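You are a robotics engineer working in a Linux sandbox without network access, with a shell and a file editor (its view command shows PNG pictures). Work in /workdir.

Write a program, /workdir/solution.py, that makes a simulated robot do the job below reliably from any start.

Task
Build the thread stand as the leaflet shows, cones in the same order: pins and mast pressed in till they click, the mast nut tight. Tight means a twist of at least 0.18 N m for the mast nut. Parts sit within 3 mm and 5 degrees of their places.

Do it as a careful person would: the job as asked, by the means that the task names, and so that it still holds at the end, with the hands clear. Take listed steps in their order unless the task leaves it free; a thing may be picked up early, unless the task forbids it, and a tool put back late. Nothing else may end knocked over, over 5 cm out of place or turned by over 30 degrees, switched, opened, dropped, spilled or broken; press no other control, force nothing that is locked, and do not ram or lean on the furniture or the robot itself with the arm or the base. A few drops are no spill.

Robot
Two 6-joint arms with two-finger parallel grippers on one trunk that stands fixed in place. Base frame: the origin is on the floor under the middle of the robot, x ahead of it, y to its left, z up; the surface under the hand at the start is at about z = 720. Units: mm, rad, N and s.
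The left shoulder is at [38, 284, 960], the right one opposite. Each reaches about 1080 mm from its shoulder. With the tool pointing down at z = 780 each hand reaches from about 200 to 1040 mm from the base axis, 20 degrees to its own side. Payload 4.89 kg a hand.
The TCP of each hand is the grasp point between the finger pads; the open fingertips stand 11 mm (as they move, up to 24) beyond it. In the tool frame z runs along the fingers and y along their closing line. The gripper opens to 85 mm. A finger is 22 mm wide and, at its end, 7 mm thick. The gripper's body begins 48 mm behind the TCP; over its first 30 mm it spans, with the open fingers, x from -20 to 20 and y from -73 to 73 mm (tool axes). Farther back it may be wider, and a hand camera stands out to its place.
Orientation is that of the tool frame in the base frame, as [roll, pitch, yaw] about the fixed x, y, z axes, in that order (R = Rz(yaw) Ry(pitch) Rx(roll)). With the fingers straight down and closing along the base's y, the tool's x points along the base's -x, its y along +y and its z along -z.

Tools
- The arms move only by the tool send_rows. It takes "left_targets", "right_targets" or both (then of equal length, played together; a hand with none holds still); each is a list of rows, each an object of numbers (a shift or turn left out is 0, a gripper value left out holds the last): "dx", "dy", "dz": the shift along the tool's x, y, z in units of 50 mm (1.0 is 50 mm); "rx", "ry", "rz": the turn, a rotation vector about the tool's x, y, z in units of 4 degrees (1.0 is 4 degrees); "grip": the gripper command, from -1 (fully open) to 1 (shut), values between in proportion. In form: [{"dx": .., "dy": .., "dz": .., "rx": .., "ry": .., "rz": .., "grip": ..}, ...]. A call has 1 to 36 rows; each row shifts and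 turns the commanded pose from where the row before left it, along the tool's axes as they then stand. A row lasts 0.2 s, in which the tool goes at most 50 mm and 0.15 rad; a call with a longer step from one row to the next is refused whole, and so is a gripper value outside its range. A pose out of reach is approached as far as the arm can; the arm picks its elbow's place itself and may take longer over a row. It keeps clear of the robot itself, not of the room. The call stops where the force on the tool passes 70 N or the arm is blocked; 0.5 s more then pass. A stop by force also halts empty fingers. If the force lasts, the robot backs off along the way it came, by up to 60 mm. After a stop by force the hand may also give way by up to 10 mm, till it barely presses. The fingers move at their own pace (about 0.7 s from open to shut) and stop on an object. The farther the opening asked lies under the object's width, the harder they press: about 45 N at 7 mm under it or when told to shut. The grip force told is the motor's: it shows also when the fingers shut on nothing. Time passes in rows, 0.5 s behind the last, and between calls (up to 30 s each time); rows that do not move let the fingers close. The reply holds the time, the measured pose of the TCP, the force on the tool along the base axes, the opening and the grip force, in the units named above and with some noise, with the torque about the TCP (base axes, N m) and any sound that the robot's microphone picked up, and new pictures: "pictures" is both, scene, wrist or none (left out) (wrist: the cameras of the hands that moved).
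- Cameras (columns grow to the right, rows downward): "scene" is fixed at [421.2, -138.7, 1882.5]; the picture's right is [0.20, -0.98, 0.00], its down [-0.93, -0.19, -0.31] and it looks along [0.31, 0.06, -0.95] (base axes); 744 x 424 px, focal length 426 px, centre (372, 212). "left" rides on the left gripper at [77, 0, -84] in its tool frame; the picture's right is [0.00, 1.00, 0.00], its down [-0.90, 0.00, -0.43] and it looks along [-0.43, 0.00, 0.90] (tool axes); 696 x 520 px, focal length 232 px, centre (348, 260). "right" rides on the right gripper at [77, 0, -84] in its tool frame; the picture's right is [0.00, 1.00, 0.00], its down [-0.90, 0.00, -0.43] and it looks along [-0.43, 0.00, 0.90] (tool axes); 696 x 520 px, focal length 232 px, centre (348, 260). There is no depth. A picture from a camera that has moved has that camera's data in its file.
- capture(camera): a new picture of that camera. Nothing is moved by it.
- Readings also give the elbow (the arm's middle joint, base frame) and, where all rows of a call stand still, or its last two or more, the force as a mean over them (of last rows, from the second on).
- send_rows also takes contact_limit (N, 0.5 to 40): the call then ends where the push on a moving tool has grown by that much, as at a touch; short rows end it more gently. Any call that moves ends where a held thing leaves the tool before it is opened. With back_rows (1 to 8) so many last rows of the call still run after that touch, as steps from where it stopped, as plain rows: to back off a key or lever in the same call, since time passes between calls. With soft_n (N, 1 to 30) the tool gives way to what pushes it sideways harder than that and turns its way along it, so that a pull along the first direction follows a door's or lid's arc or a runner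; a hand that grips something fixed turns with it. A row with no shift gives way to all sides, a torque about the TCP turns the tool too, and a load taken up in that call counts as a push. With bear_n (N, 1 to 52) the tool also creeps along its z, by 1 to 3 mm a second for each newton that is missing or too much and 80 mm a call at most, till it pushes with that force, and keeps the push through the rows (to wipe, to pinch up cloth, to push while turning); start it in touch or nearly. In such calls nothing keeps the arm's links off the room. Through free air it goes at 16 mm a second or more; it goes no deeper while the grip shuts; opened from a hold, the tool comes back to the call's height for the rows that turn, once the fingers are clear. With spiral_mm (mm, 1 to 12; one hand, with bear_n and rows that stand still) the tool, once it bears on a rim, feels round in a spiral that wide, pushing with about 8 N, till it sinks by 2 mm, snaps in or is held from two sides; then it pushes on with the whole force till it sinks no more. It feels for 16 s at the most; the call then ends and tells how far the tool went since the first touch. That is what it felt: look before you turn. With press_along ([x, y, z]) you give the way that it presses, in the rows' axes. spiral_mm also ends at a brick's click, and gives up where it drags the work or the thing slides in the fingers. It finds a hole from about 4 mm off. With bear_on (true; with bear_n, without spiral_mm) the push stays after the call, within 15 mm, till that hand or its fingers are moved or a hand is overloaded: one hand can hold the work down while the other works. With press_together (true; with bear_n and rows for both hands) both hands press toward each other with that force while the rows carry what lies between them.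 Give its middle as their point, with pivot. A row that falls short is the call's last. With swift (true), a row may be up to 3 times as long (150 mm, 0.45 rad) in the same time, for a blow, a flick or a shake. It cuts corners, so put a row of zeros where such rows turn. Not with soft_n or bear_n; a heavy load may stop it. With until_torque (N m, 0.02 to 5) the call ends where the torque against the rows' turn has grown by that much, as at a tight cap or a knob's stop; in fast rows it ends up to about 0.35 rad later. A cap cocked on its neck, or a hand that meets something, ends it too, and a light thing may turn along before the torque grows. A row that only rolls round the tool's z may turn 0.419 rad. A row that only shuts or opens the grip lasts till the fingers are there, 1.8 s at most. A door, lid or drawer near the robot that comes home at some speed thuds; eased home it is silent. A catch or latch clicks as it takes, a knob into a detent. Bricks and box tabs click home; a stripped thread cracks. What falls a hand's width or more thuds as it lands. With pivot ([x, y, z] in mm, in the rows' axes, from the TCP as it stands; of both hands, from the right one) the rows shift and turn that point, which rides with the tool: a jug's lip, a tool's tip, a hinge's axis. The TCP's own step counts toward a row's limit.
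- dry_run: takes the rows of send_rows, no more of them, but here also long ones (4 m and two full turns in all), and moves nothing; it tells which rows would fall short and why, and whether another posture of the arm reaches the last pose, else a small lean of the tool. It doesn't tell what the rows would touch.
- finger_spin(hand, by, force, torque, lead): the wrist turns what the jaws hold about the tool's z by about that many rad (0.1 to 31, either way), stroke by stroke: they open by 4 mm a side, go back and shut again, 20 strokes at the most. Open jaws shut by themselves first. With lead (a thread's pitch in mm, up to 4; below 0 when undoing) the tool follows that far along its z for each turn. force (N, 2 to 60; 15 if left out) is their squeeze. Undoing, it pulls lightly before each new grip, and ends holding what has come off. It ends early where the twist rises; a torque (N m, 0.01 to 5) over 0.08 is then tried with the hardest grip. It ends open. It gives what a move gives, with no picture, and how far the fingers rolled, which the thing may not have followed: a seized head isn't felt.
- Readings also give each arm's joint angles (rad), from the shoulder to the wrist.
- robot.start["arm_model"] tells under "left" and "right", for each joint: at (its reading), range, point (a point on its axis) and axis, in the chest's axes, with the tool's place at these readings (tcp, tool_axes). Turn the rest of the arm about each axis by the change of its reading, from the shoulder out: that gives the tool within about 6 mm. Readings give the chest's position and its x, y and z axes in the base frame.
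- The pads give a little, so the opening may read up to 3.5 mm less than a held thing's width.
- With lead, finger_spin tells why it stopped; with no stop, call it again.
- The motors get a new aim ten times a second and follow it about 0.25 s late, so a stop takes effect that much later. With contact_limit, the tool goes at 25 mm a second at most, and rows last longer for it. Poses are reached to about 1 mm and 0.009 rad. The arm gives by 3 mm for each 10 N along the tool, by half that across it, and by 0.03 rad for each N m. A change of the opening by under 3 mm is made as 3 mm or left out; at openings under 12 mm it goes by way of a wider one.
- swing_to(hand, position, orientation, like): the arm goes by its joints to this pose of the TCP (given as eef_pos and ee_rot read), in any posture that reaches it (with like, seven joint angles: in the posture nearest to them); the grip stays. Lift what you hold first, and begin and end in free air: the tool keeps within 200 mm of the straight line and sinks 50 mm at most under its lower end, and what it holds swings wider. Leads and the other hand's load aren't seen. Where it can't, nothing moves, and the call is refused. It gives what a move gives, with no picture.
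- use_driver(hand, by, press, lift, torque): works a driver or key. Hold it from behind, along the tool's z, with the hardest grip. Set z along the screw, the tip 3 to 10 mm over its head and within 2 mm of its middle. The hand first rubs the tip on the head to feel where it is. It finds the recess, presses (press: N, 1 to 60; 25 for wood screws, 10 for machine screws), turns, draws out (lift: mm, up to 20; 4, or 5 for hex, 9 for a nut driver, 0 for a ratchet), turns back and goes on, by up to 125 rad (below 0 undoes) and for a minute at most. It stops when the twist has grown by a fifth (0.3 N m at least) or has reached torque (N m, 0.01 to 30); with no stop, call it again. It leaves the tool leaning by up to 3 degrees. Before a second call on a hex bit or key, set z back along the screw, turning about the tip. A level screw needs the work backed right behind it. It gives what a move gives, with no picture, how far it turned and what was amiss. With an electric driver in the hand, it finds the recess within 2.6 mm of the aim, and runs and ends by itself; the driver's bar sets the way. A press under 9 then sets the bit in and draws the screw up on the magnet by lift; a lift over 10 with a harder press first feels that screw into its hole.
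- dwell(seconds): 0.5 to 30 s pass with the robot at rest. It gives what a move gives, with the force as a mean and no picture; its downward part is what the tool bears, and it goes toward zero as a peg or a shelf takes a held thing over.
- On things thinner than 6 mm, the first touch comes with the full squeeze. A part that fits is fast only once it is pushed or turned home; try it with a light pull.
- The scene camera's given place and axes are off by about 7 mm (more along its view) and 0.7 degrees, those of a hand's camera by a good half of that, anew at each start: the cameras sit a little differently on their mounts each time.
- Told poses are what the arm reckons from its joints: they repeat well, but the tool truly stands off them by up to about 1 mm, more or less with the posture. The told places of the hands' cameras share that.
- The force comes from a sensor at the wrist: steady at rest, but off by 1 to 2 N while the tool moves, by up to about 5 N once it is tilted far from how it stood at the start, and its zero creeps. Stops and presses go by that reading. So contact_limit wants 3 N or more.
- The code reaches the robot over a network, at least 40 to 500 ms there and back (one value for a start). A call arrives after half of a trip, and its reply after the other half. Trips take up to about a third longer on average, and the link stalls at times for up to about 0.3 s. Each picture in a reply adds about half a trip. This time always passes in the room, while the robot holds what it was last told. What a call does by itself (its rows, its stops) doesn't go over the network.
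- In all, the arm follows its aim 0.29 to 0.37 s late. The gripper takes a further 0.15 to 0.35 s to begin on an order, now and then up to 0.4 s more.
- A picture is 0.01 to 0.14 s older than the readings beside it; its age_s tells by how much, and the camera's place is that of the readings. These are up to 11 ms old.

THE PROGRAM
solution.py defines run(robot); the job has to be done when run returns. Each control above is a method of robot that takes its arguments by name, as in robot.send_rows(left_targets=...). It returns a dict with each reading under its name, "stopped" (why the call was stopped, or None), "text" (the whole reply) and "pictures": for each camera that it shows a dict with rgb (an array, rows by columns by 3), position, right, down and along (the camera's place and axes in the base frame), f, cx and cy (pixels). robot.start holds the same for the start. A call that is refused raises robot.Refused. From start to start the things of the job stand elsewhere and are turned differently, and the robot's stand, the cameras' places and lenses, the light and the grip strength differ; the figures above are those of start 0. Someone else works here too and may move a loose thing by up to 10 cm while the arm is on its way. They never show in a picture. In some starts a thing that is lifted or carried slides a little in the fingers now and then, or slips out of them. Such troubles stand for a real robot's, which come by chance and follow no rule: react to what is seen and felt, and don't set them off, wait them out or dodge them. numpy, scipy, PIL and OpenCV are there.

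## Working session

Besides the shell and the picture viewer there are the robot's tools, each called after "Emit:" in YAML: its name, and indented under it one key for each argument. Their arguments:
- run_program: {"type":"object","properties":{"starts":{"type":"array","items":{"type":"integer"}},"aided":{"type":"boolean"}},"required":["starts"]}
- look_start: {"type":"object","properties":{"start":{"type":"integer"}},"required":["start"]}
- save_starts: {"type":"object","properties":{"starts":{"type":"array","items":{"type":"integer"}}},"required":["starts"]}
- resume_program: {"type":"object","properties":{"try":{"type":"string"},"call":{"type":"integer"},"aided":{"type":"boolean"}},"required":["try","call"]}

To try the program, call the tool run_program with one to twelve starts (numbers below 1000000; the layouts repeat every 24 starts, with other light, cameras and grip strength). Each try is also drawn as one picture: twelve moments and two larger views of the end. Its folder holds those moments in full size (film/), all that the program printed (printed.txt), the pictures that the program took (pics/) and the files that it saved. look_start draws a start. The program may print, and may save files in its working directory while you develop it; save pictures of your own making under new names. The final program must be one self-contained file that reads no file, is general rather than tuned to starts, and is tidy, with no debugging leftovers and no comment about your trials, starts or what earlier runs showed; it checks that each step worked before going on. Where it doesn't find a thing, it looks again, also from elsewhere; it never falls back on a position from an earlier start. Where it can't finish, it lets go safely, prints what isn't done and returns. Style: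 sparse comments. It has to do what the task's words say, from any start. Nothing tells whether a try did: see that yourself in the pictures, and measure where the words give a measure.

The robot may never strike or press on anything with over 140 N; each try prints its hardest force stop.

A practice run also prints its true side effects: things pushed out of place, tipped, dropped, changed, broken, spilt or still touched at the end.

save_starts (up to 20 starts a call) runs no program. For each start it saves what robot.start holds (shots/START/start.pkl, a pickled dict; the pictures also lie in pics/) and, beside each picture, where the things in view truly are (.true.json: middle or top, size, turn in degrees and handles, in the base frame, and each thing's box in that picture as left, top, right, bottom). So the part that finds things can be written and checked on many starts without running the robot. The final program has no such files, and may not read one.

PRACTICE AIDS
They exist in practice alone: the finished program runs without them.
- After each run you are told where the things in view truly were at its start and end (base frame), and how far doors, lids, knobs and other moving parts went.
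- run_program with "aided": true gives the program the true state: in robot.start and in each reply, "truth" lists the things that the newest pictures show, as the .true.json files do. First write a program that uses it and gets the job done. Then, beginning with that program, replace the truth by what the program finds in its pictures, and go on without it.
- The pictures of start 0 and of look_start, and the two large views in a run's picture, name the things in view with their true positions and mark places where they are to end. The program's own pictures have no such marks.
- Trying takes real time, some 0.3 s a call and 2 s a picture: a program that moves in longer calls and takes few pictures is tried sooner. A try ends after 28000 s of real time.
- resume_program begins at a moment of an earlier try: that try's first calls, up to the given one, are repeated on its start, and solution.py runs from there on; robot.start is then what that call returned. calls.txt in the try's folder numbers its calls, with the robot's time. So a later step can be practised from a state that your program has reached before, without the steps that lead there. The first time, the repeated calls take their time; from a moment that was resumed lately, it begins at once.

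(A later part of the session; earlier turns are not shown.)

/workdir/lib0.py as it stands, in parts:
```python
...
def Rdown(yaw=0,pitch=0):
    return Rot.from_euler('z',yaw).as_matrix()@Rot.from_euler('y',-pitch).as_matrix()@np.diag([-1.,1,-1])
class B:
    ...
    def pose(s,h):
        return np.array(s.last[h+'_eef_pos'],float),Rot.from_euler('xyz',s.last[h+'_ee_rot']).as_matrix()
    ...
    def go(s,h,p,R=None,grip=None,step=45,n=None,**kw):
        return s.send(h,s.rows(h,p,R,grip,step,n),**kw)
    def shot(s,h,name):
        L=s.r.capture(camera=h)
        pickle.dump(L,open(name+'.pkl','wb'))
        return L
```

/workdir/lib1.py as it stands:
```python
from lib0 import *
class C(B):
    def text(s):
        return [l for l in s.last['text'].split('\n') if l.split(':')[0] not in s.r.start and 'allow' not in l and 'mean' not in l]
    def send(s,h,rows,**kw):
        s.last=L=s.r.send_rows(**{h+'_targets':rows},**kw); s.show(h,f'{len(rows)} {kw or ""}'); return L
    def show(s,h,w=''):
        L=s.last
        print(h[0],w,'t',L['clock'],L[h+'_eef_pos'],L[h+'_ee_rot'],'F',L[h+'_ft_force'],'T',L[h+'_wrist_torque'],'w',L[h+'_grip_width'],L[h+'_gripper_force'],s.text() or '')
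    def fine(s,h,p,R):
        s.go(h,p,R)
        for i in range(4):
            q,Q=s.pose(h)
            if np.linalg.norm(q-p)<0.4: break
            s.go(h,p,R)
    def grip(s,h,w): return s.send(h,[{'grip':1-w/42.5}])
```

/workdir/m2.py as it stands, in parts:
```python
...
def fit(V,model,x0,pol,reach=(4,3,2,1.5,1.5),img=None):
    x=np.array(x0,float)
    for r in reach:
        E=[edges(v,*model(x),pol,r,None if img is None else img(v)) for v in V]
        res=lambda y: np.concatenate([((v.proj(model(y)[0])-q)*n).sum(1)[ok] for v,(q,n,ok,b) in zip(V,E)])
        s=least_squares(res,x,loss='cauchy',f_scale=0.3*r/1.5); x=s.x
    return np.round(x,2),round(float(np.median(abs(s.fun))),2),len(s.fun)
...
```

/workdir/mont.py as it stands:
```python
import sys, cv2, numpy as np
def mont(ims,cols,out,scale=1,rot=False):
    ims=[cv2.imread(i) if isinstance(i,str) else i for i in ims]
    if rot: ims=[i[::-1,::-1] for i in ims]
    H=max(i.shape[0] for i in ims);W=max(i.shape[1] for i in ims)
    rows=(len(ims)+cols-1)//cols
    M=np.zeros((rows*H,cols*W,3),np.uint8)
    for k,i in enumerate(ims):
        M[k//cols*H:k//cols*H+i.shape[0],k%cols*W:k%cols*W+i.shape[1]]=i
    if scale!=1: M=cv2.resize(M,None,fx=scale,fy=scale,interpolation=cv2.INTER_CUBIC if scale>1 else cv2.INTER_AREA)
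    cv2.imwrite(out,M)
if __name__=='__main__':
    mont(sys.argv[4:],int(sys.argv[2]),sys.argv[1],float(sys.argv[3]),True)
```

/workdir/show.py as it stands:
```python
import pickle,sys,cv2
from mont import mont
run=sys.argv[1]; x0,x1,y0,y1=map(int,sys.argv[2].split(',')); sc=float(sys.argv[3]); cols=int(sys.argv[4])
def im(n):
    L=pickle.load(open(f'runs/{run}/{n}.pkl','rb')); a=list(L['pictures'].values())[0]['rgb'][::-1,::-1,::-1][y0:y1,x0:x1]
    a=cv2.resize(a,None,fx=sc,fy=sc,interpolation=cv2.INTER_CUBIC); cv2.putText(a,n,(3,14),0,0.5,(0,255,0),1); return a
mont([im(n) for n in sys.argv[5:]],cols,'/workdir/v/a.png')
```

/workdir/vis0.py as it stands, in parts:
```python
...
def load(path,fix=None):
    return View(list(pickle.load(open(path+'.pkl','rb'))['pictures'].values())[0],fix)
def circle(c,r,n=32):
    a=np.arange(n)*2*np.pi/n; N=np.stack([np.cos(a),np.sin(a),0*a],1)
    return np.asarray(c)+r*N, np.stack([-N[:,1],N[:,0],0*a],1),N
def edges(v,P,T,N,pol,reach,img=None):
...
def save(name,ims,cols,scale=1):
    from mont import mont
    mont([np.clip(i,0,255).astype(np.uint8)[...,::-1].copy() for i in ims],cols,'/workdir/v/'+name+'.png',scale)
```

View /workdir/v/a.png

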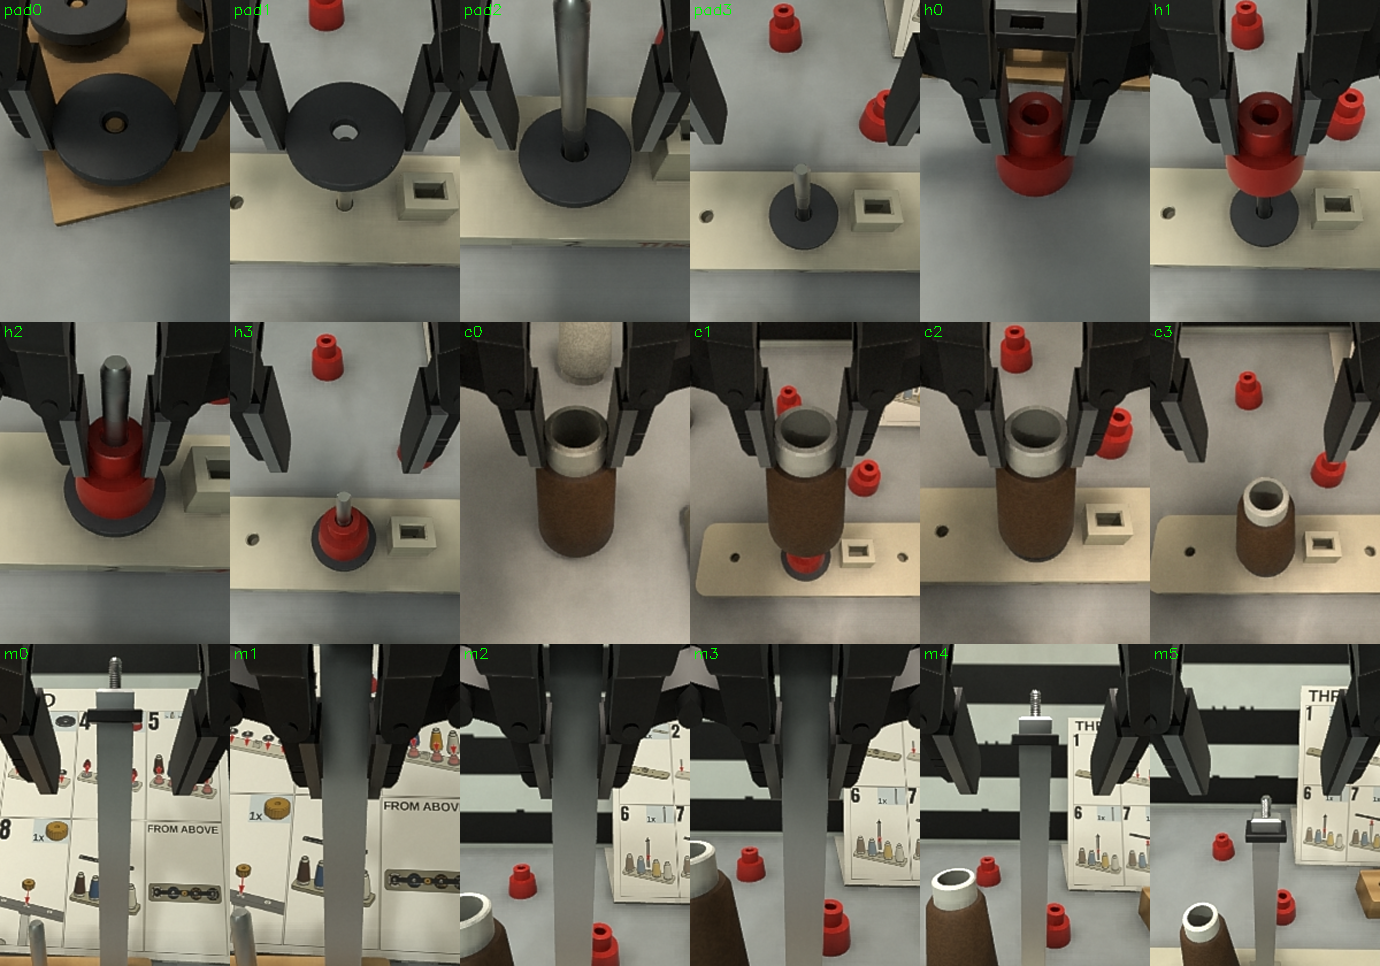

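```bash
cd /workdir
tail -3 runs/007_start0/calls.txt; cat > solution.py <<'E'
import sys, os
sys.path.insert(0,'/workdir')
from lib1 import *
def run(robot):
    b=C(robot); h='right'
    R=Rdown()
    def down(n,step=2.5,lim=30):
        for k in range(n):
            p,Q=b.pose(h)
            L=b.go(h,p+[0,0,-step],Q)
            if L[h+'_ft_force'][2]>lim or 'heard' in L['text']: return k+1
    def up(d):
        p,Q=b.pose(h); b.go(h,p+[0,0,d],Q,step=20)
    H=(795.8,-80.6)
    b.go(h,[*H,1030],R,grip=1); b.fine(h,[*H,1003],R)
    print('--- press'); down(20,2.5,60); b.shot(h,'p0'); up(40); b.grip(h,45)
    print('--- guide')
    P=(680.7,-99.0); R1=Rdown(np.pi/2-0.069); R2=Rdown(np.pi/2)
    b.go(h,[*P,1030],R1); b.go(h,[*P,800],R1); b.fine(h,[*P,755],R1); b.grip(h,10); b.shot(h,'g0'); up(270)
    b.go(h,[*H,1025],R2); b.fine(h,[*H,1000],R2); b.shot(h,'g1')
    down(20,2.5,8); b.shot(h,'g2'); up(2); b.grip(h,45); up(50); b.shot(h,'g3')
    print('--- nut')
    P=(839.6,-601.4)
    b.go(h,[650,-400,1040],R); b.go(h,[*P,900],R); b.go(h,[*P,790],R); b.fine(h,[*P,746],R); b.grip(h,20); b.shot(h,'n0'); up(100)
    b.go(h,[700,-500,1040],R); b.go(h,[*H,1040],R); b.shot(h,'n1'); b.fine(h,[*H,1008],R); b.shot(h,'n2')
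    down(20,1.5,5); b.shot(h,'n3')
E
```

```text
115 166.7 s capture
116 168.4 s send_rows
117 168.6 s capture
```

Emit:
resume_program:
  try: "007_start0"
  call: 116
  aided: true

```text
start 0: the program ran to its end; ended at 267 s after 77 calls; force stops 0; side effects: stand nut is still touched; picture: runs/008_start0/film.png
truly, at the start (base frame, mm): felt pad middle [677.0, -364.0, 741.0], turned 15.0 degrees; cone holder middle [655.0, 275.0, 740.0], turned -60.0 degrees; brown thread cone middle [821.0, 183.0, 778.0], turned -34.0 degrees; felt pad middle [701.0, -450.0, 741.0], turned 15.0 degrees; cone holder middle [605.0, -104.0, 740.0], turned 53.0 degrees; blue thread cone middle [769.0, 436.0, 778.0], turned -121.0 degrees; felt pad middle [760.0, -341.0, 741.0], turned 15.0 degrees; cone holder middle [1036.0, -1.0, 740.0], turned -32.0 degrees; yellow thread cone middle [1042.0, 328.0, 778.0], turned -151.0 degrees; felt pad middle [783.0, -428.0, 741.0], turned 15.0 degrees; cone holder middle [904.0, -104.0, 740.0], turned 177.0 degrees; white thread cone middle [1012.0, 174.0, 778.0], turned 77.0 degrees; thread guide middle [681.0, -98.0, 743.0], turned -94.0 degrees; spool pin middle [926.0, -250.0, 771.0], turned 2.0 degrees; spool pin middle [927.0, -295.0, 771.0], turned 2.0 degrees; spool pin middle [928.0, -340.0, 771.0], turned 2.0 degrees
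truly, at the end (base frame, mm): felt pad middle [798.0, -25.0, 741.0], turned 16.0 degrees; cone holder middle [655.0, 275.0, 740.0], turned -60.0 degrees; brown thread cone middle [798.0, -24.0, 803.0], turned -34.0 degrees; felt pad middle [701.0, -450.0, 741.0], turned 15.0 degrees; cone holder middle [798.0, -25.0, 765.0], turned 56.0 degrees; blue thread cone middle [769.0, 436.0, 778.0], turned -121.0 degrees; felt pad middle [760.0, -341.0, 741.0], turned 15.0 degrees; cone holder middle [1036.0, -1.0, 740.0], turned -32.0 degrees; yellow thread cone middle [1042.0, 328.0, 778.0], turned -151.0 degrees; felt pad middle [784.0, -428.0, 741.0], turned 15.0 degrees; cone holder middle [904.0, -104.0, 740.0], turned 177.0 degrees; white thread cone middle [1012.0, 174.0, 778.0], turned 77.0 degrees; thread guide middle [796.0, -80.0, 958.0], turned -90.0 degrees; spool pin middle [798.0, -25.0, 771.0], turned 3.0 degrees; spool pin middle [927.0, -295.0, 771.0], turned 2.0 degrees; spool pin middle [928.0, -340.0, 771.0], turned 2.0 degrees
, 3.14] F [0.3, -0.4, 0.2] T [0.06, 0.02, 0.02] w 45.2 0.0 
r 1  t 236.6 [839.9, -601.7, 746.5] [-3.138, 0.005, 3.14] F [1.0, -0.4, 0.2] T [0.07, 0.11, 0.0] w 45.2 0.0 
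r 1  t 237.7 [839.7, -601.9, 745.2] [3.136, 0.005, 3.14] F [0.3, -0.5, 0.2] T [0.07, 0.02, -0.01] w 45.2 0.0 
r 1  t 238.9 [839.2, -600.9, 746.4] [3.138, -0.004, 3.139] F [0.1, 0.0, -0.1] T [0.01, 0.0, 0.02] w 45.2 0.0 
r 1  t 240.0 [839.2, -601.1, 746.3] [-3.136, -0.002, -3.134] F [-0.5, -0.5, -0.1] T [0.07, -0.06, 0.0] w 45.2 0.1 
r 1  t 241.1 [840.3, -601.7, 744.9] [-3.136, -0.002, 3.14] F [0.1, -0.7, -0.1] T [0.11, 0.0, 0.03] w 45.2 0.1 
r 1  t 243.5 [840.2, -601.8, 745.1] [3.138, -0.003, 3.14] F [0.1, -0.9, 0.0] T [0.09, -0.01, 0.01] w 27.5 43.9 
r 5  t 245.9 [840.1, -601.9, 845.3] [3.139, -0.002, 3.14] F [0.3, -0.5, -0.8] T [0.08, 0.03, 0.0] w 27.5 44.0 
r 6  t 248.0 [698.9, -499.2, 1039.6] [3.14, 0.0, 3.14] F [0.1, -0.6, -0.9] T [0.08, 0.0, 0.02] w 27.5 43.6 
r 10  t 250.9 [795.9, -80.4, 1039.2] [-3.136, 0.002, 3.14] F [0.3, -1.0, -0.9] T [0.13, 0.03, 0.0] w 27.5 44.0 
r 1  t 252.4 [796.1, -80.5, 1007.7] [3.136, 0.0, 3.138] F [0.2, -0.7, -0.9] T [0.09, 0.02, 0.01] w 27.5 43.8 
r 1  t 253.6 [795.9, -80.3, 1008.5] [-3.136, 0.002, -3.136] F [0.3, -0.4, -0.9] T [0.06, 0.04, 0.0] w 27.5 43.8 
r 1  t 254.7 [795.8, -80.5, 1007.5] [3.136, 0.0, 3.14] F [0.5, -0.8, -0.7] T [0.11, 0.09, 0.0] w 27.5 43.7 
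r 1  t 255.8 [796.1, -80.6, 1008.4] [-3.136, 0.002, 3.138] F [0.1, -0.5, -0.7] T [0.08, 0.02, 0.0] w 27.5 43.7 
r 1  t 257.0 [795.0, -80.7, 1008.2] [3.137, 0.0, -3.136] F [0.1, -0.6, -0.5] T [0.1, 0.01, -0.01] w 27.5 44.2 
r 1  t 258.5 [795.0, -80.5, 1006.7] [3.138, 0.0, -3.136] F [0.3, -0.4, -0.5] T [0.07, 0.04, 0.01] w 27.5 43.9 
r 1  t 259.6 [795.1, -80.6, 1004.6] [3.138, 0.0, -3.136] F [0.4, -0.5, -0.3] T [0.08, 0.06, 0.01] w 27.5 43.8 
r 1  t 260.8 [795.2, -80.5, 1003.3] [3.138, 0.0, -3.136] F [0.4, -1.0, -0.4] T [0.12, 0.06, 0.0] w 27.5 43.8 
r 1  t 261.9 [795.2, -80.5, 1002.1] [3.138, 0.0, -3.136] F [0.7, -0.3, -0.4] T [0.05, 0.09, 0.01] w 27.5 44.1 
r 1  t 263.0 [795.1, -80.6, 1000.2] [3.138, 0.0, -3.136] F [0.0, -0.3, -0.5] T [0.04, -0.03, 0.0] w 27.5 43.3 
r 1  t 264.2 [795.3, -80.6, 999.7] [3.138, 0.002, -3.136] F [0.8, -0.6, 0.9] T [0.08, -0.02, 0.01] w 27.5 43.9 
r 1  t 265.3 [796.0, -80.8, 998.8] [3.138, 0.002, -3.136] F [1.6, -1.1, 3.3] T [0.1, -0.07, 0.01] w 27.5 43.8 
r 1  t 266.4 [796.0, -81.0, 998.7] [3.138, 0.002, -3.136] F [3.3, -0.1, 5.5] T [0.08, -0.08, 0.0] w 27.5 43.9
```

```bash
cd /workdir; sed -n '/--- press/,/--- nut/p' runs/008_start0/printed.txt | sed -E 's/ \[[-0-9., ]*\] F/ F/; s/ T \[[^]]*\]//; s/^r [0-9]+  t [0-9.]+//' | cut -c1-150; python3 show.py 008_start0 248,448,100,380 1.15 5 p0 g0 g1 g2 g3 n0 n1 n2 n3; tail -2 runs/008_start0/calls.txt
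```

```text
--- press
 [795.4, -80.0, 1001.0] F [0.3, -0.3, 0.1] w 0.0 35.3 
 [795.5, -80.0, 1000.6] F [-0.1, -0.5, 5.0] w 0.0 34.9 
 [795.8, -79.8, 1000.5] F [0.1, -0.3, 8.6] w 0.0 35.2 
 [795.6, -80.2, 1000.4] F [0.0, -0.4, 12.4] w 0.0 35.0 
 [796.1, -79.8, 1000.3] F [0.4, -0.4, 17.4] w 0.0 35.4 
 [795.8, -79.7, 1000.3] F [0.3, -0.2, 21.1] w 0.0 34.6 
 [796.7, -80.0, 999.9] F [0.2, -0.3, 26.0] w 0.0 34.6 
 [796.6, -79.6, 999.8] F [0.1, -0.3, 29.6] w 0.0 34.7 
 [795.9, -80.4, 999.0] F [-1.9, -0.9, 31.9] w 0.0 34.6 ['heard: snap']
 [795.9, -80.2, 1019.8] F [0.1, -0.4, 0.3] w 0.0 35.1 
 [796.1, -80.1, 1020.5] F [0.4, 0.2, 0.0] w 45.5 0.0 
--- guide
 [680.8, -99.1, 1030.2] F [0.6, -0.2, -0.2] w 45.5 0.0 
 [679.8, -100.3, 799.8] F [0.7, -0.3, -0.1] w 45.5 0.0 
 [681.6, -98.4, 755.3] F [0.7, -0.3, 0.5] w 45.5 0.1 
 [680.6, -99.1, 755.3] F [0.1, -0.2, 0.0] w 45.5 0.0 
 [680.4, -99.0, 754.3] F [0.0, -0.4, 0.4] w 21.6 44.6 
 [679.9, -99.2, 1025.1] F [0.5, -0.3, -0.9] w 21.6 44.8 
 [795.0, -80.5, 1024.9] F [-0.1, -0.3, -0.5] w 21.6 45.0 
 [796.0, -80.7, 1000.6] F [-0.1, -0.2, -1.0] w 21.6 44.2 
 [796.0, -80.7, 1000.1] F [-0.1, 0.0, -1.1] w 21.6 44.7 
 [796.0, -80.7, 997.6] F [0.1, 0.0, -0.4] w 21.6 44.6 
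 [796.0, -80.7, 994.6] F [0.1, -0.6, -0.2] w 21.6 44.5 
 [796.2, -81.0, 992.5] F [0.3, 0.0, -0.3] w 21.6 44.4 
 [796.3, -81.0, 989.9] F [-0.2, -0.5, -1.2] w 21.6 44.8 
 [796.4, -80.8, 987.0] F [0.5, -0.5, -0.5] w 21.6 45.1 
 [796.3, -80.8, 984.8] F [0.1, -0.4, -0.4] w 21.6 45.0 
 [796.3, -81.0, 982.4] F [0.1, -0.3, -0.7] w 21.6 44.5 
 [796.3, -80.8, 979.9] F [0.2, -0.8, -0.4] w 21.6 45.1 
 [796.5, -80.9, 977.3] F [0.6, 0.0, 0.2] w 21.6 44.9 
 [796.6, -80.9, 974.9] F [0.3, -0.7, -0.5] w 21.6 44.4 
 [796.8, -80.9, 971.9] F [0.7, -0.2, -0.5] w 21.6 45.2 
 [796.8, -81.0, 969.8] F [0.2, -0.2, 0.7] w 21.6 44.4 
 [796.8, -80.9, 969.7] F [-0.1, -0.7, 4.1] w 21.6 44.5 
 [796.8, -80.9, 969.7] F [-0.8, -1.0, 9.1] w 21.6 44.3 
 [796.8, -80.9, 969.7] F [-0.7, -0.6, 5.7] w 21.6 44.9 
 [796.8, -80.9, 969.7] F [0.1, -0.3, 0.6] w 45.2 0.0 
 [795.8, -81.1, 1017.1] F [-0.1, -0.1, -0.3] w 45.2 0.1 
--- nut
192 266.4 s send_rows
193 266.7 s capture
```

View /workdir/v/a.png

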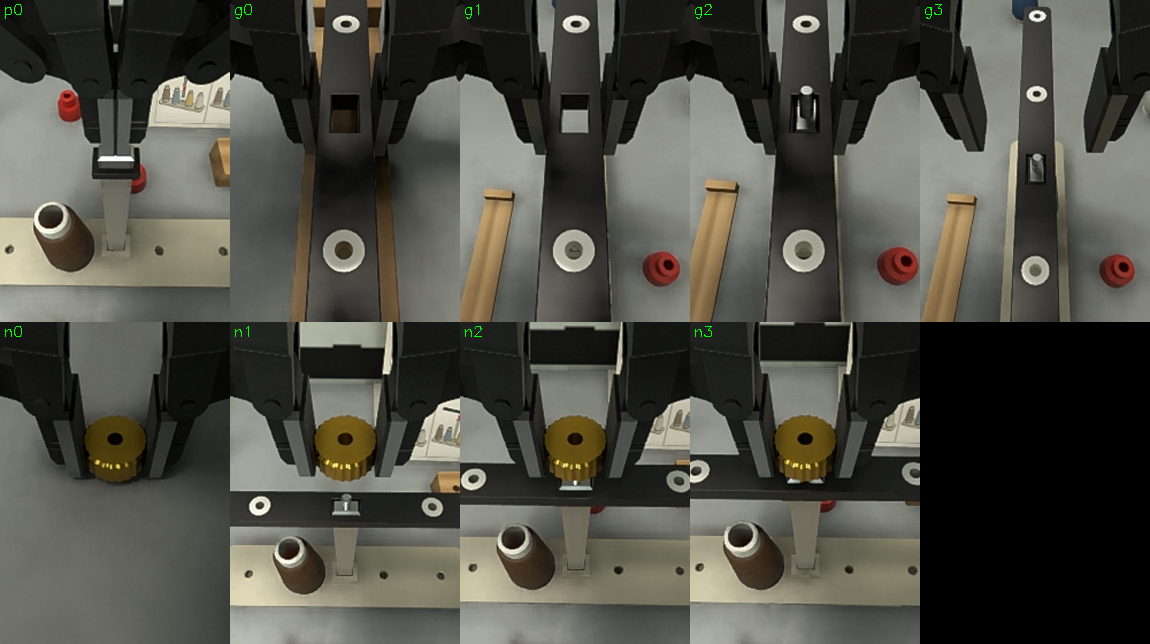

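```bash
cd /workdir
cat > solution.py <<'E'
import sys, os
sys.path.insert(0,'/workdir')
from lib1 import *
def run(robot):
    b=C(robot); h='right'
    print([k for k in robot.start if 'eef' in k])
    for k in range(8):
        b.last=robot.finger_spin(hand=h,by=12.0,force=20,torque=0.3,lead=1.0); b.show(h,'spin')
        print({k:v for k,v in b.last.items() if 'left' not in k and 'right' not in k and 'chest' not in k and k not in ('text','truth')})
        b.shot(h,f's{k}')
    b.send(h,[{'dz':-0.4}]*2); b.shot(h,'e')
E
```

```text
(no output)
```

Emit:
resume_program:
  try: "008_start0"
  call: 192
  aided: true

```text
start 0: the program ran to its end; ended at 502 s after 18 calls; force stops 0; side effects: none; picture: runs/009_start0/film.png
truly, at the start (base frame, mm): felt pad middle [677.0, -364.0, 741.0], turned 15.0 degrees; cone holder middle [655.0, 275.0, 740.0], turned -60.0 degrees; brown thread cone middle [821.0, 183.0, 778.0], turned -34.0 degrees; felt pad middle [701.0, -450.0, 741.0], turned 15.0 degrees; cone holder middle [605.0, -104.0, 740.0], turned 53.0 degrees; blue thread cone middle [769.0, 436.0, 778.0], turned -121.0 degrees; felt pad middle [760.0, -341.0, 741.0], turned 15.0 degrees; cone holder middle [1036.0, -1.0, 740.0], turned -32.0 degrees; yellow thread cone middle [1042.0, 328.0, 778.0], turned -151.0 degrees; felt pad middle [783.0, -428.0, 741.0], turned 15.0 degrees; cone holder middle [904.0, -104.0, 740.0], turned 177.0 degrees; white thread cone middle [1012.0, 174.0, 778.0], turned 77.0 degrees; thread guide middle [681.0, -98.0, 743.0], turned -94.0 degrees; spool pin middle [926.0, -250.0, 771.0], turned 2.0 degrees; spool pin middle [927.0, -295.0, 771.0], turned 2.0 degrees; spool pin middle [928.0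, -340.0, 771.0], turned 2.0 degrees
truly, at the end (base frame, mm): felt pad middle [798.0, -25.0, 741.0], turned 16.0 degrees; cone holder middle [655.0, 275.0, 740.0], turned -60.0 degrees; brown thread cone middle [798.0, -24.0, 803.0], turned -34.0 degrees; felt pad middle [701.0, -450.0, 741.0], turned 15.0 degrees; blue thread cone middle [769.0, 436.0, 778.0], turned -121.0 degrees; felt pad middle [760.0, -341.0, 741.0], turned 15.0 degrees; yellow thread cone middle [1042.0, 328.0, 778.0], turned -151.0 degrees; felt pad middle [784.0, -428.0, 741.0], turned 15.0 degrees; cone holder middle [904.0, -104.0, 740.0], turned 177.0 degrees; white thread cone middle [1012.0, 174.0, 778.0], turned 77.0 degrees; thread guide middle [797.0, -80.0, 958.0], turned -90.0 degrees; spool pin middle [927.0, -295.0, 771.0], turned 2.0 degrees; spool pin middle [928.0, -340.0, 771.0], turned 2.0 degrees; spool pin middle [930.0, -385.0, 771.0], turned 2.0 degrees; mast middle [797.0, -80.0, 857.0], turned -90.0 degrees; mast nut middle [797.0, -80.0, 971.0], turned 118.0 degrees
['left_eef_pos', 'right_eef_pos']
r spin t 320.5 [796.7, -81.1, 992.6] [3.136, -0.019, -2.559] F [0.4, -0.5, 0.0] T [0.06, 0.05, 0.0] w 41.2 0.1 ['fingers rolled: 12.008', 'strokes: 6']
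{'stopped': None, 'clock': 320.5, 'fingers rolled': 12.008, 'strokes': 6, 'pictures': {}}
r spin t 366.0 [797.7, -80.7, 990.6] [-3.127, -0.002, 1.148] F [0.0, -0.6, -0.3] T [0.08, -0.01, 0.0] w 41.2 0.2 ['fingers rolled: 12.008', 'strokes: 5']
{'stopped': None, 'clock': 366.0, 'fingers rolled': 12.008, 'strokes': 5, 'pictures': {}}
r spin t 421.0 [797.8, -81.0, 988.1] [-3.128, -0.009, 1.721] F [-0.1, -0.6, 0.0] T [0.08, -0.02, 0.0] w 40.9 0.1 ['fingers rolled: 12.008', 'strokes: 5']
{'stopped': None, 'clock': 421.0, 'fingers rolled': 12.008, 'strokes': 5, 'pictures': {}}
r spin t 446.7 [797.6, -80.6, 987.7] [3.133, -0.01, -2.33] F [0.3, -0.5, -0.1] T [0.09, 0.02, 0.01] w 40.9 0.0 ['fingers rolled: 1.676', 'strokes: 3']
{'stopped': 'the twist at the wrist rose to the torque asked for', 'clock': 446.7, 'fingers rolled': 1.676, 'strokes': 3, 'pictures': {}}
r spin t 460.1 [797.5, -80.6, 987.7] [3.138, -0.01, -2.372] F [0.1, -0.3, 0.1] T [0.04, 0.0, 0.01] w 40.9 0.0 ['fingers rolled: 0.0', 'strokes: 2']
{'stopped': 'the twist at the wrist rose to the torque asked for', 'clock': 460.1, 'fingers rolled': 0.0, 'strokes': 2, 'pictures': {}}
r spin t 473.3 [797.5, -80.5, 987.6] [-3.141, -0.009, -2.396] F [0.4, -0.4, -0.5] T [0.06, 0.05, 0.0] w 41.2 0.0 ['fingers rolled: 0.0', 'strokes: 2']
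{'stopped': 'the twist at the wrist rose to the torque asked for', 'clock': 473.3, 'fingers rolled': 0.0, 'strokes': 2, 'pictures': {}}
r spin t 486.9 [797.5, -80.5, 987.6] [3.142, -0.008, -2.412] F [0.2, -0.2, -0.3] T [0.02, 0.02, 0.01] w 41.2 0.1 ['fingers rolled: 0.0', 'strokes: 2']
{'stopped': 'the twist at the wrist rose to the torque asked for', 'clock': 486.9, 'fingers rolled': 0.0, 'strokes': 2, 'pictures': {}}
r spin t 500.1 [797.5, -80.5, 987.6] [-3.142, -0.009, -2.419] F [0.1, -0.8, -0.4] T [0.12, 0.01, 0.01] w 41.2 0.1 ['fingers rolled: 0.0', 'strokes: 2']
{'stopped': 'the twist at the wrist rose to the torque asked for', 'clock': 500.1, 'fingers rolled': 0.0, 'strokes': 2, 'pictures': {}}
r 2  t 501.9 [797.3, -80.8, 1027.6] [-3.142, -0.009, -2.419] F [0.2, -0.4, -0.7] T [0.06, 0.02, 0.01] w 41.2 0.0
```

```bash
cd /workdir
cat > m6.py <<'E'
from m2 import *
np.set_printoptions(suppress=True)
ims=[]
for n in ['008_start0/n2','008_start0/n3']+[f'009_start0/s{k}' for k in (0,1,2,3,7)]+['009_start0/e']:
    v=load('runs/'+n,fr); best=None
    for z in (978,982,986,990,998):
        r=fit([v],lambda x:circle([796.5,-80.6,x[0]],3.1),[z],1,(3,2,1.5))
        q,_,ok,b=edges(v,*circle([796.5,-80.6,r[0][0]],3.1),1,1.5)
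        if best is None or np.median(b)>best[0]: best=(np.median(b),r)
    print(n,best); ims.append(cv2.resize(v.rgb[::-1,::-1][170:290,288:408],None,fx=2.8,fy=2.8,interpolation=cv2.INTER_CUBIC))
save('a',ims,4)
E
python3 m6.py
```

```text
008_start0/n2 (np.float32(33.04847), (array([996.13]), 0.4, 32))
008_start0/n3 (np.float32(36.715508), (array([987.93]), 0.27, 32))
009_start0/s0 (np.float32(32.241283), (array([982.77]), 0.32, 32))
009_start0/s1 (np.float32(13.936197), (array([981.27]), 0.28, 32))
009_start0/s2 (np.float32(14.706524), (array([979.74]), 0.3, 32))
009_start0/s3 (np.float32(31.193096), (array([978.97]), 0.28, 32))
009_start0/s7 (np.float32(30.426744), (array([978.67]), 0.54, 31))
009_start0/e (np.float32(23.09653), (array([978.93]), 0.22, 32))
numpy/_core/fromnumeric.py:3860: RuntimeWarning: Mean of empty slice.
  return _methods._mean(a, axis=axis, dtype=dtype,
numpy/_core/_methods.py:144: RuntimeWarning: invalid value encountered in scalar divide
  ret = ret.dtype.type(ret / rcount)
```

View /workdir/v/a.png

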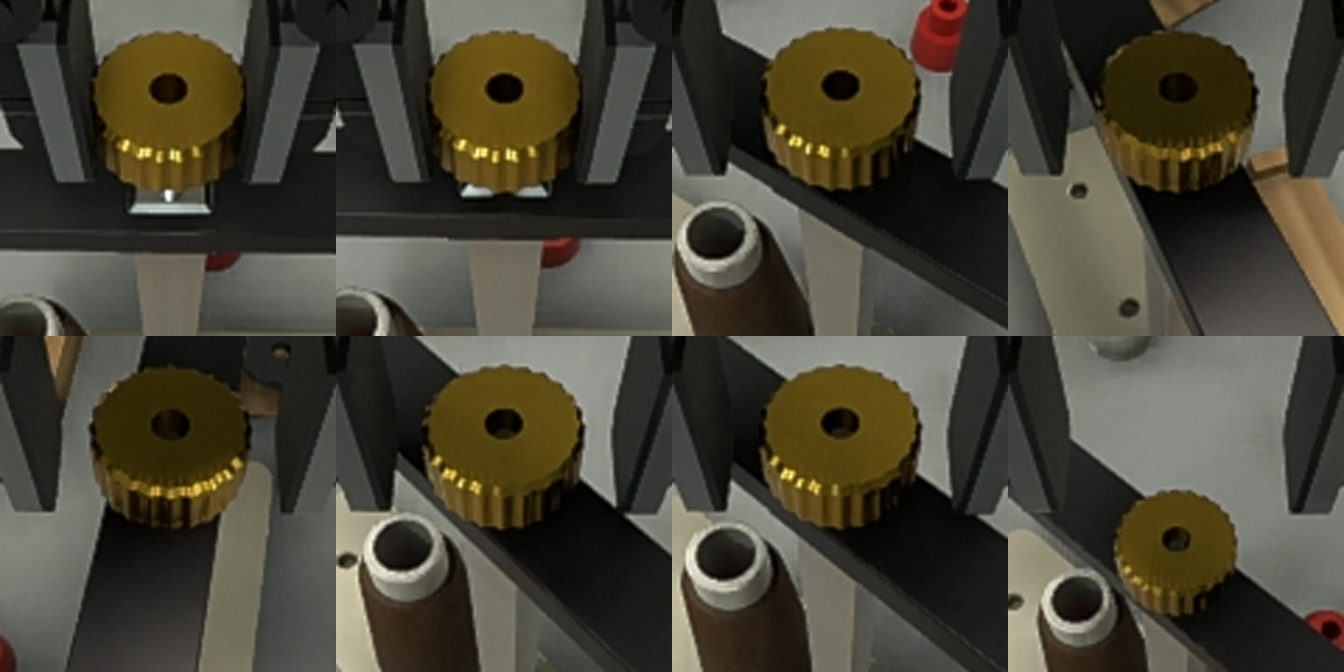

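```bash
cd /workdir
cat > solution.py <<'E'
import sys, os
sys.path.insert(0,'/workdir')
from lib1 import *
def run(robot):
    b=C(robot)
    b.go('left',[560,60,1100],Rdown(-np.pi/2,1.1)); b.go('left',[560,60,1100],Rdown(-np.pi/2,1.1))
    h='right'
    for k,(yaw,w) in enumerate([(0,85),(np.pi/2,85),(np.pi/2,50),(np.pi/2,15),(-np.pi/2,30)]):
        b.go(h,[560,-230,950],Rdown(yaw),grip=1-w/42.5); b.grip(h,w); b.shot('left',f'v{k}'); pickle.dump(b.last,open(f'pose{k}.pkl','wb'))
    b.go('left',[500,450,1050],Rdown())
    b.go(h,[796,-80,900],Rdown(np.pi/2),grip=1-45/42.5)
    b.go(h,[796,-80,772],Rdown(np.pi/2)); b.grip(h,18); b.shot(h,'b0')
    for k in range(5): b.send(h,[{'dy':0.08}])
    b.grip(h,45); b.go(h,[796,-80,900],Rdown(np.pi/2)); b.go(h,[830,-80,850],Rdown()); b.shot(h,'b1')
E
```

```text
(no output)
```

Emit:
run_program:
  starts: [0]
  aided: true

```text
start 0: the program ran to its end; ended at 54 s after 31 calls; force stops 0; side effects: none; picture: runs/010_start0/film.png
truly, at the start (base frame, mm): felt pad middle [677.0, -364.0, 741.0], turned 15.0 degrees; cone holder middle [655.0, 275.0, 740.0], turned -60.0 degrees; brown thread cone middle [821.0, 183.0, 778.0], turned -34.0 degrees; felt pad middle [701.0, -450.0, 741.0], turned 15.0 degrees; cone holder middle [605.0, -104.0, 740.0], turned 53.0 degrees; blue thread cone middle [769.0, 436.0, 778.0], turned -121.0 degrees; felt pad middle [760.0, -341.0, 741.0], turned 15.0 degrees; cone holder middle [1036.0, -1.0, 740.0], turned -32.0 degrees; yellow thread cone middle [1042.0, 328.0, 778.0], turned -151.0 degrees; felt pad middle [783.0, -428.0, 741.0], turned 15.0 degrees; cone holder middle [904.0, -104.0, 740.0], turned 177.0 degrees; white thread cone middle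 [1012.0, 174.0, 778.0], turned 77.0 degrees; thread guide middle [681.0, -98.0, 743.0], turned -94.0 degrees; spool pin middle [926.0, -250.0, 771.0], turned 2.0 degrees; spool pin middle [927.0, -295.0, 771.0], turned 2.0 degrees; spool pin middle [928.0, -340.0, 771.0], turned 2.0 degrees
truly, at the end (base frame, mm): felt pad middle [677.0, -364.0, 741.0], turned 15.0 degrees; cone holder middle [655.0, 275.0, 740.0], turned -60.0 degrees; brown thread cone middle [821.0, 183.0, 778.0], turned -34.0 degrees; felt pad middle [701.0, -450.0, 741.0], turned 15.0 degrees; cone holder middle [605.0, -104.0, 740.0], turned 53.0 degrees; blue thread cone middle [769.0, 436.0, 778.0], turned -121.0 degrees; felt pad middle [760.0, -341.0, 741.0], turned 15.0 degrees; cone holder middle [1036.0, -1.0, 740.0], turned -32.0 degrees; yellow thread cone middle [1042.0, 328.0, 778.0], turned -151.0 degrees; felt pad middle [783.0, -428.0, 741.0], turned 15.0 degrees; cone holder middle [904.0, -104.0, 740.0], turned 177.0 degrees; white thread cone middle [1012.0, 174.0, 778.0], turned 77.0 degrees; thread guide middle [681.0, -98.0, 743.0], turned -94.0 degrees; spool pin middle [926.0, -250.0, 771.0], turned 2.0 degrees; spool pin middle [927.0, -295.0, 771.0], turned 2.0 degrees; spool pin middle [928.0, -340.0, 771.0], turned 2.0 degrees
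t 4.8 [559.7, 60.1, 1099.5] [3.142, 1.095, 1.564] F [1.6, 1.6, 2.8] T [0.17, 0.05, -0.19] w 85.1 0.0 
r 4  t 6.5 [560.0, -229.2, 950.2] [-3.138, 0.0, 3.14] F [0.1, 0.3, 0.6] T [0.01, 0.0, -0.02] w 85.1 0.1 
r 1  t 7.6 [560.1, -229.6, 950.3] [-3.14, 0.0, 3.14] F [0.2, -0.3, 0.5] T [0.06, 0.01, 0.0] w 85.1 0.1 
r 12  t 11.3 [560.2, -229.6, 950.5] [3.141, 0.0, -1.566] F [0.0, -0.4, -0.1] T [0.06, 0.0, 0.02] w 85.1 0.0 
r 1  t 12.5 [560.2, -229.5, 950.5] [3.141, 0.0, -1.568] F [-0.2, -0.5, 0.2] T [0.08, -0.04, 0.02] w 85.1 0.1 
r 1  t 14.7 [560.5, -230.5, 949.6] [3.141, 0.0, -1.568] F [-0.1, 0.0, -0.1] T [0.01, -0.02, 0.01] w 50.4 0.0 
r 1  t 15.8 [560.5, -230.4, 949.6] [3.141, 0.0, -1.568] F [-0.3, -0.2, 0.1] T [0.04, -0.05, 0.01] w 50.4 0.0 
r 1  t 18.0 [559.1, -229.7, 949.5] [-3.141, 0.0, -1.576] F [0.3, 0.6, 0.3] T [-0.09, 0.03, 0.02] w 15.1 0.0 
r 1  t 19.2 [559.1, -229.7, 949.4] [-3.141, 0.0, -1.576] F [0.2, 0.7, 0.3] T [-0.09, 0.02, 0.01] w 15.1 0.0 
r 23  t 25.1 [558.9, -229.8, 949.8] [3.138, 0.0, 1.574] F [0.2, 0.3, 0.2] T [-0.03, 0.02, 0.01] w 30.4 0.1 
r 1  t 26.2 [558.9, -229.8, 949.8] [3.138, 0.0, 1.576] F [0.2, 0.1, 0.4] T [0.0, 0.0, 0.01] w 30.4 0.0 
l 14  t 30.4 [498.7, 449.8, 1050.4] [-3.136, 0.002, -3.14] F [0.0, 0.0, -0.3] T [0.01, -0.01, 0.01] w 85.1 0.0 
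r 23  t 35.9 [796.5, -80.3, 899.2] [3.138, -0.001, -1.578] F [0.4, 0.4, 0.6] T [-0.06, 0.03, 0.0] w 45.2 0.0 
r 3  t 37.5 [796.3, -80.4, 772.8] [3.14, 0.0, -1.569] F [0.4, 0.3, 0.0] T [-0.05, 0.06, 0.02] w 45.2 0.0 
r 1  t 39.9 [797.0, -80.6, 772.5] [-3.138, 0.0, -1.571] F [4.4, 1.2, 0.7] T [-0.01, 0.03, -0.03] w 25.9 45.1 
r 1  t 41.4 [795.9, -80.6, 772.4] [-3.133, 0.0, -1.573] F [12.2, 1.7, 0.2] T [0.09, -0.09, -0.09] w 25.9 45.3 
r 1  t 42.5 [791.3, -80.7, 772.6] [-3.131, 0.0, -1.571] F [11.6, -0.3, 0.5] T [0.24, -0.21, -0.14] w 25.9 44.5 
r 1  t 43.6 [787.9, -80.7, 772.5] [-3.131, 0.0, -1.573] F [11.4, 0.1, 0.0] T [0.07, -0.2, 0.0] w 25.9 44.6 
r 1  t 44.8 [783.7, -81.2, 772.5] [-3.131, 0.0, -1.573] F [12.1, -0.1, -0.2] T [0.35, -0.06, -0.04] w 25.9 44.9 
r 1  t 45.9 [779.6, -81.1, 772.5] [-3.131, 0.0, -1.571] F [10.9, 0.2, 0.0] T [-0.06, -0.05, 0.16] w 25.9 44.7 
r 1  t 48.2 [779.3, -81.1, 772.5] [-3.133, 0.0, -1.571] F [0.2, 0.2, 0.0] T [-0.01, 0.04, 0.01] w 44.8 0.1 
r 3  t 49.8 [793.4, -79.6, 899.8] [3.136, 0.005, -1.571] F [0.3, 0.1, 0.1] T [0.0, 0.04, -0.02] w 44.8 0.0 
r 12  t 53.2 [830.5, -80.1, 850.6] [-3.138, -0.005, -3.138] F [0.2, -0.1, 0.6] T [0.02, 0.01, 0.0] w 44.8 0.1
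```

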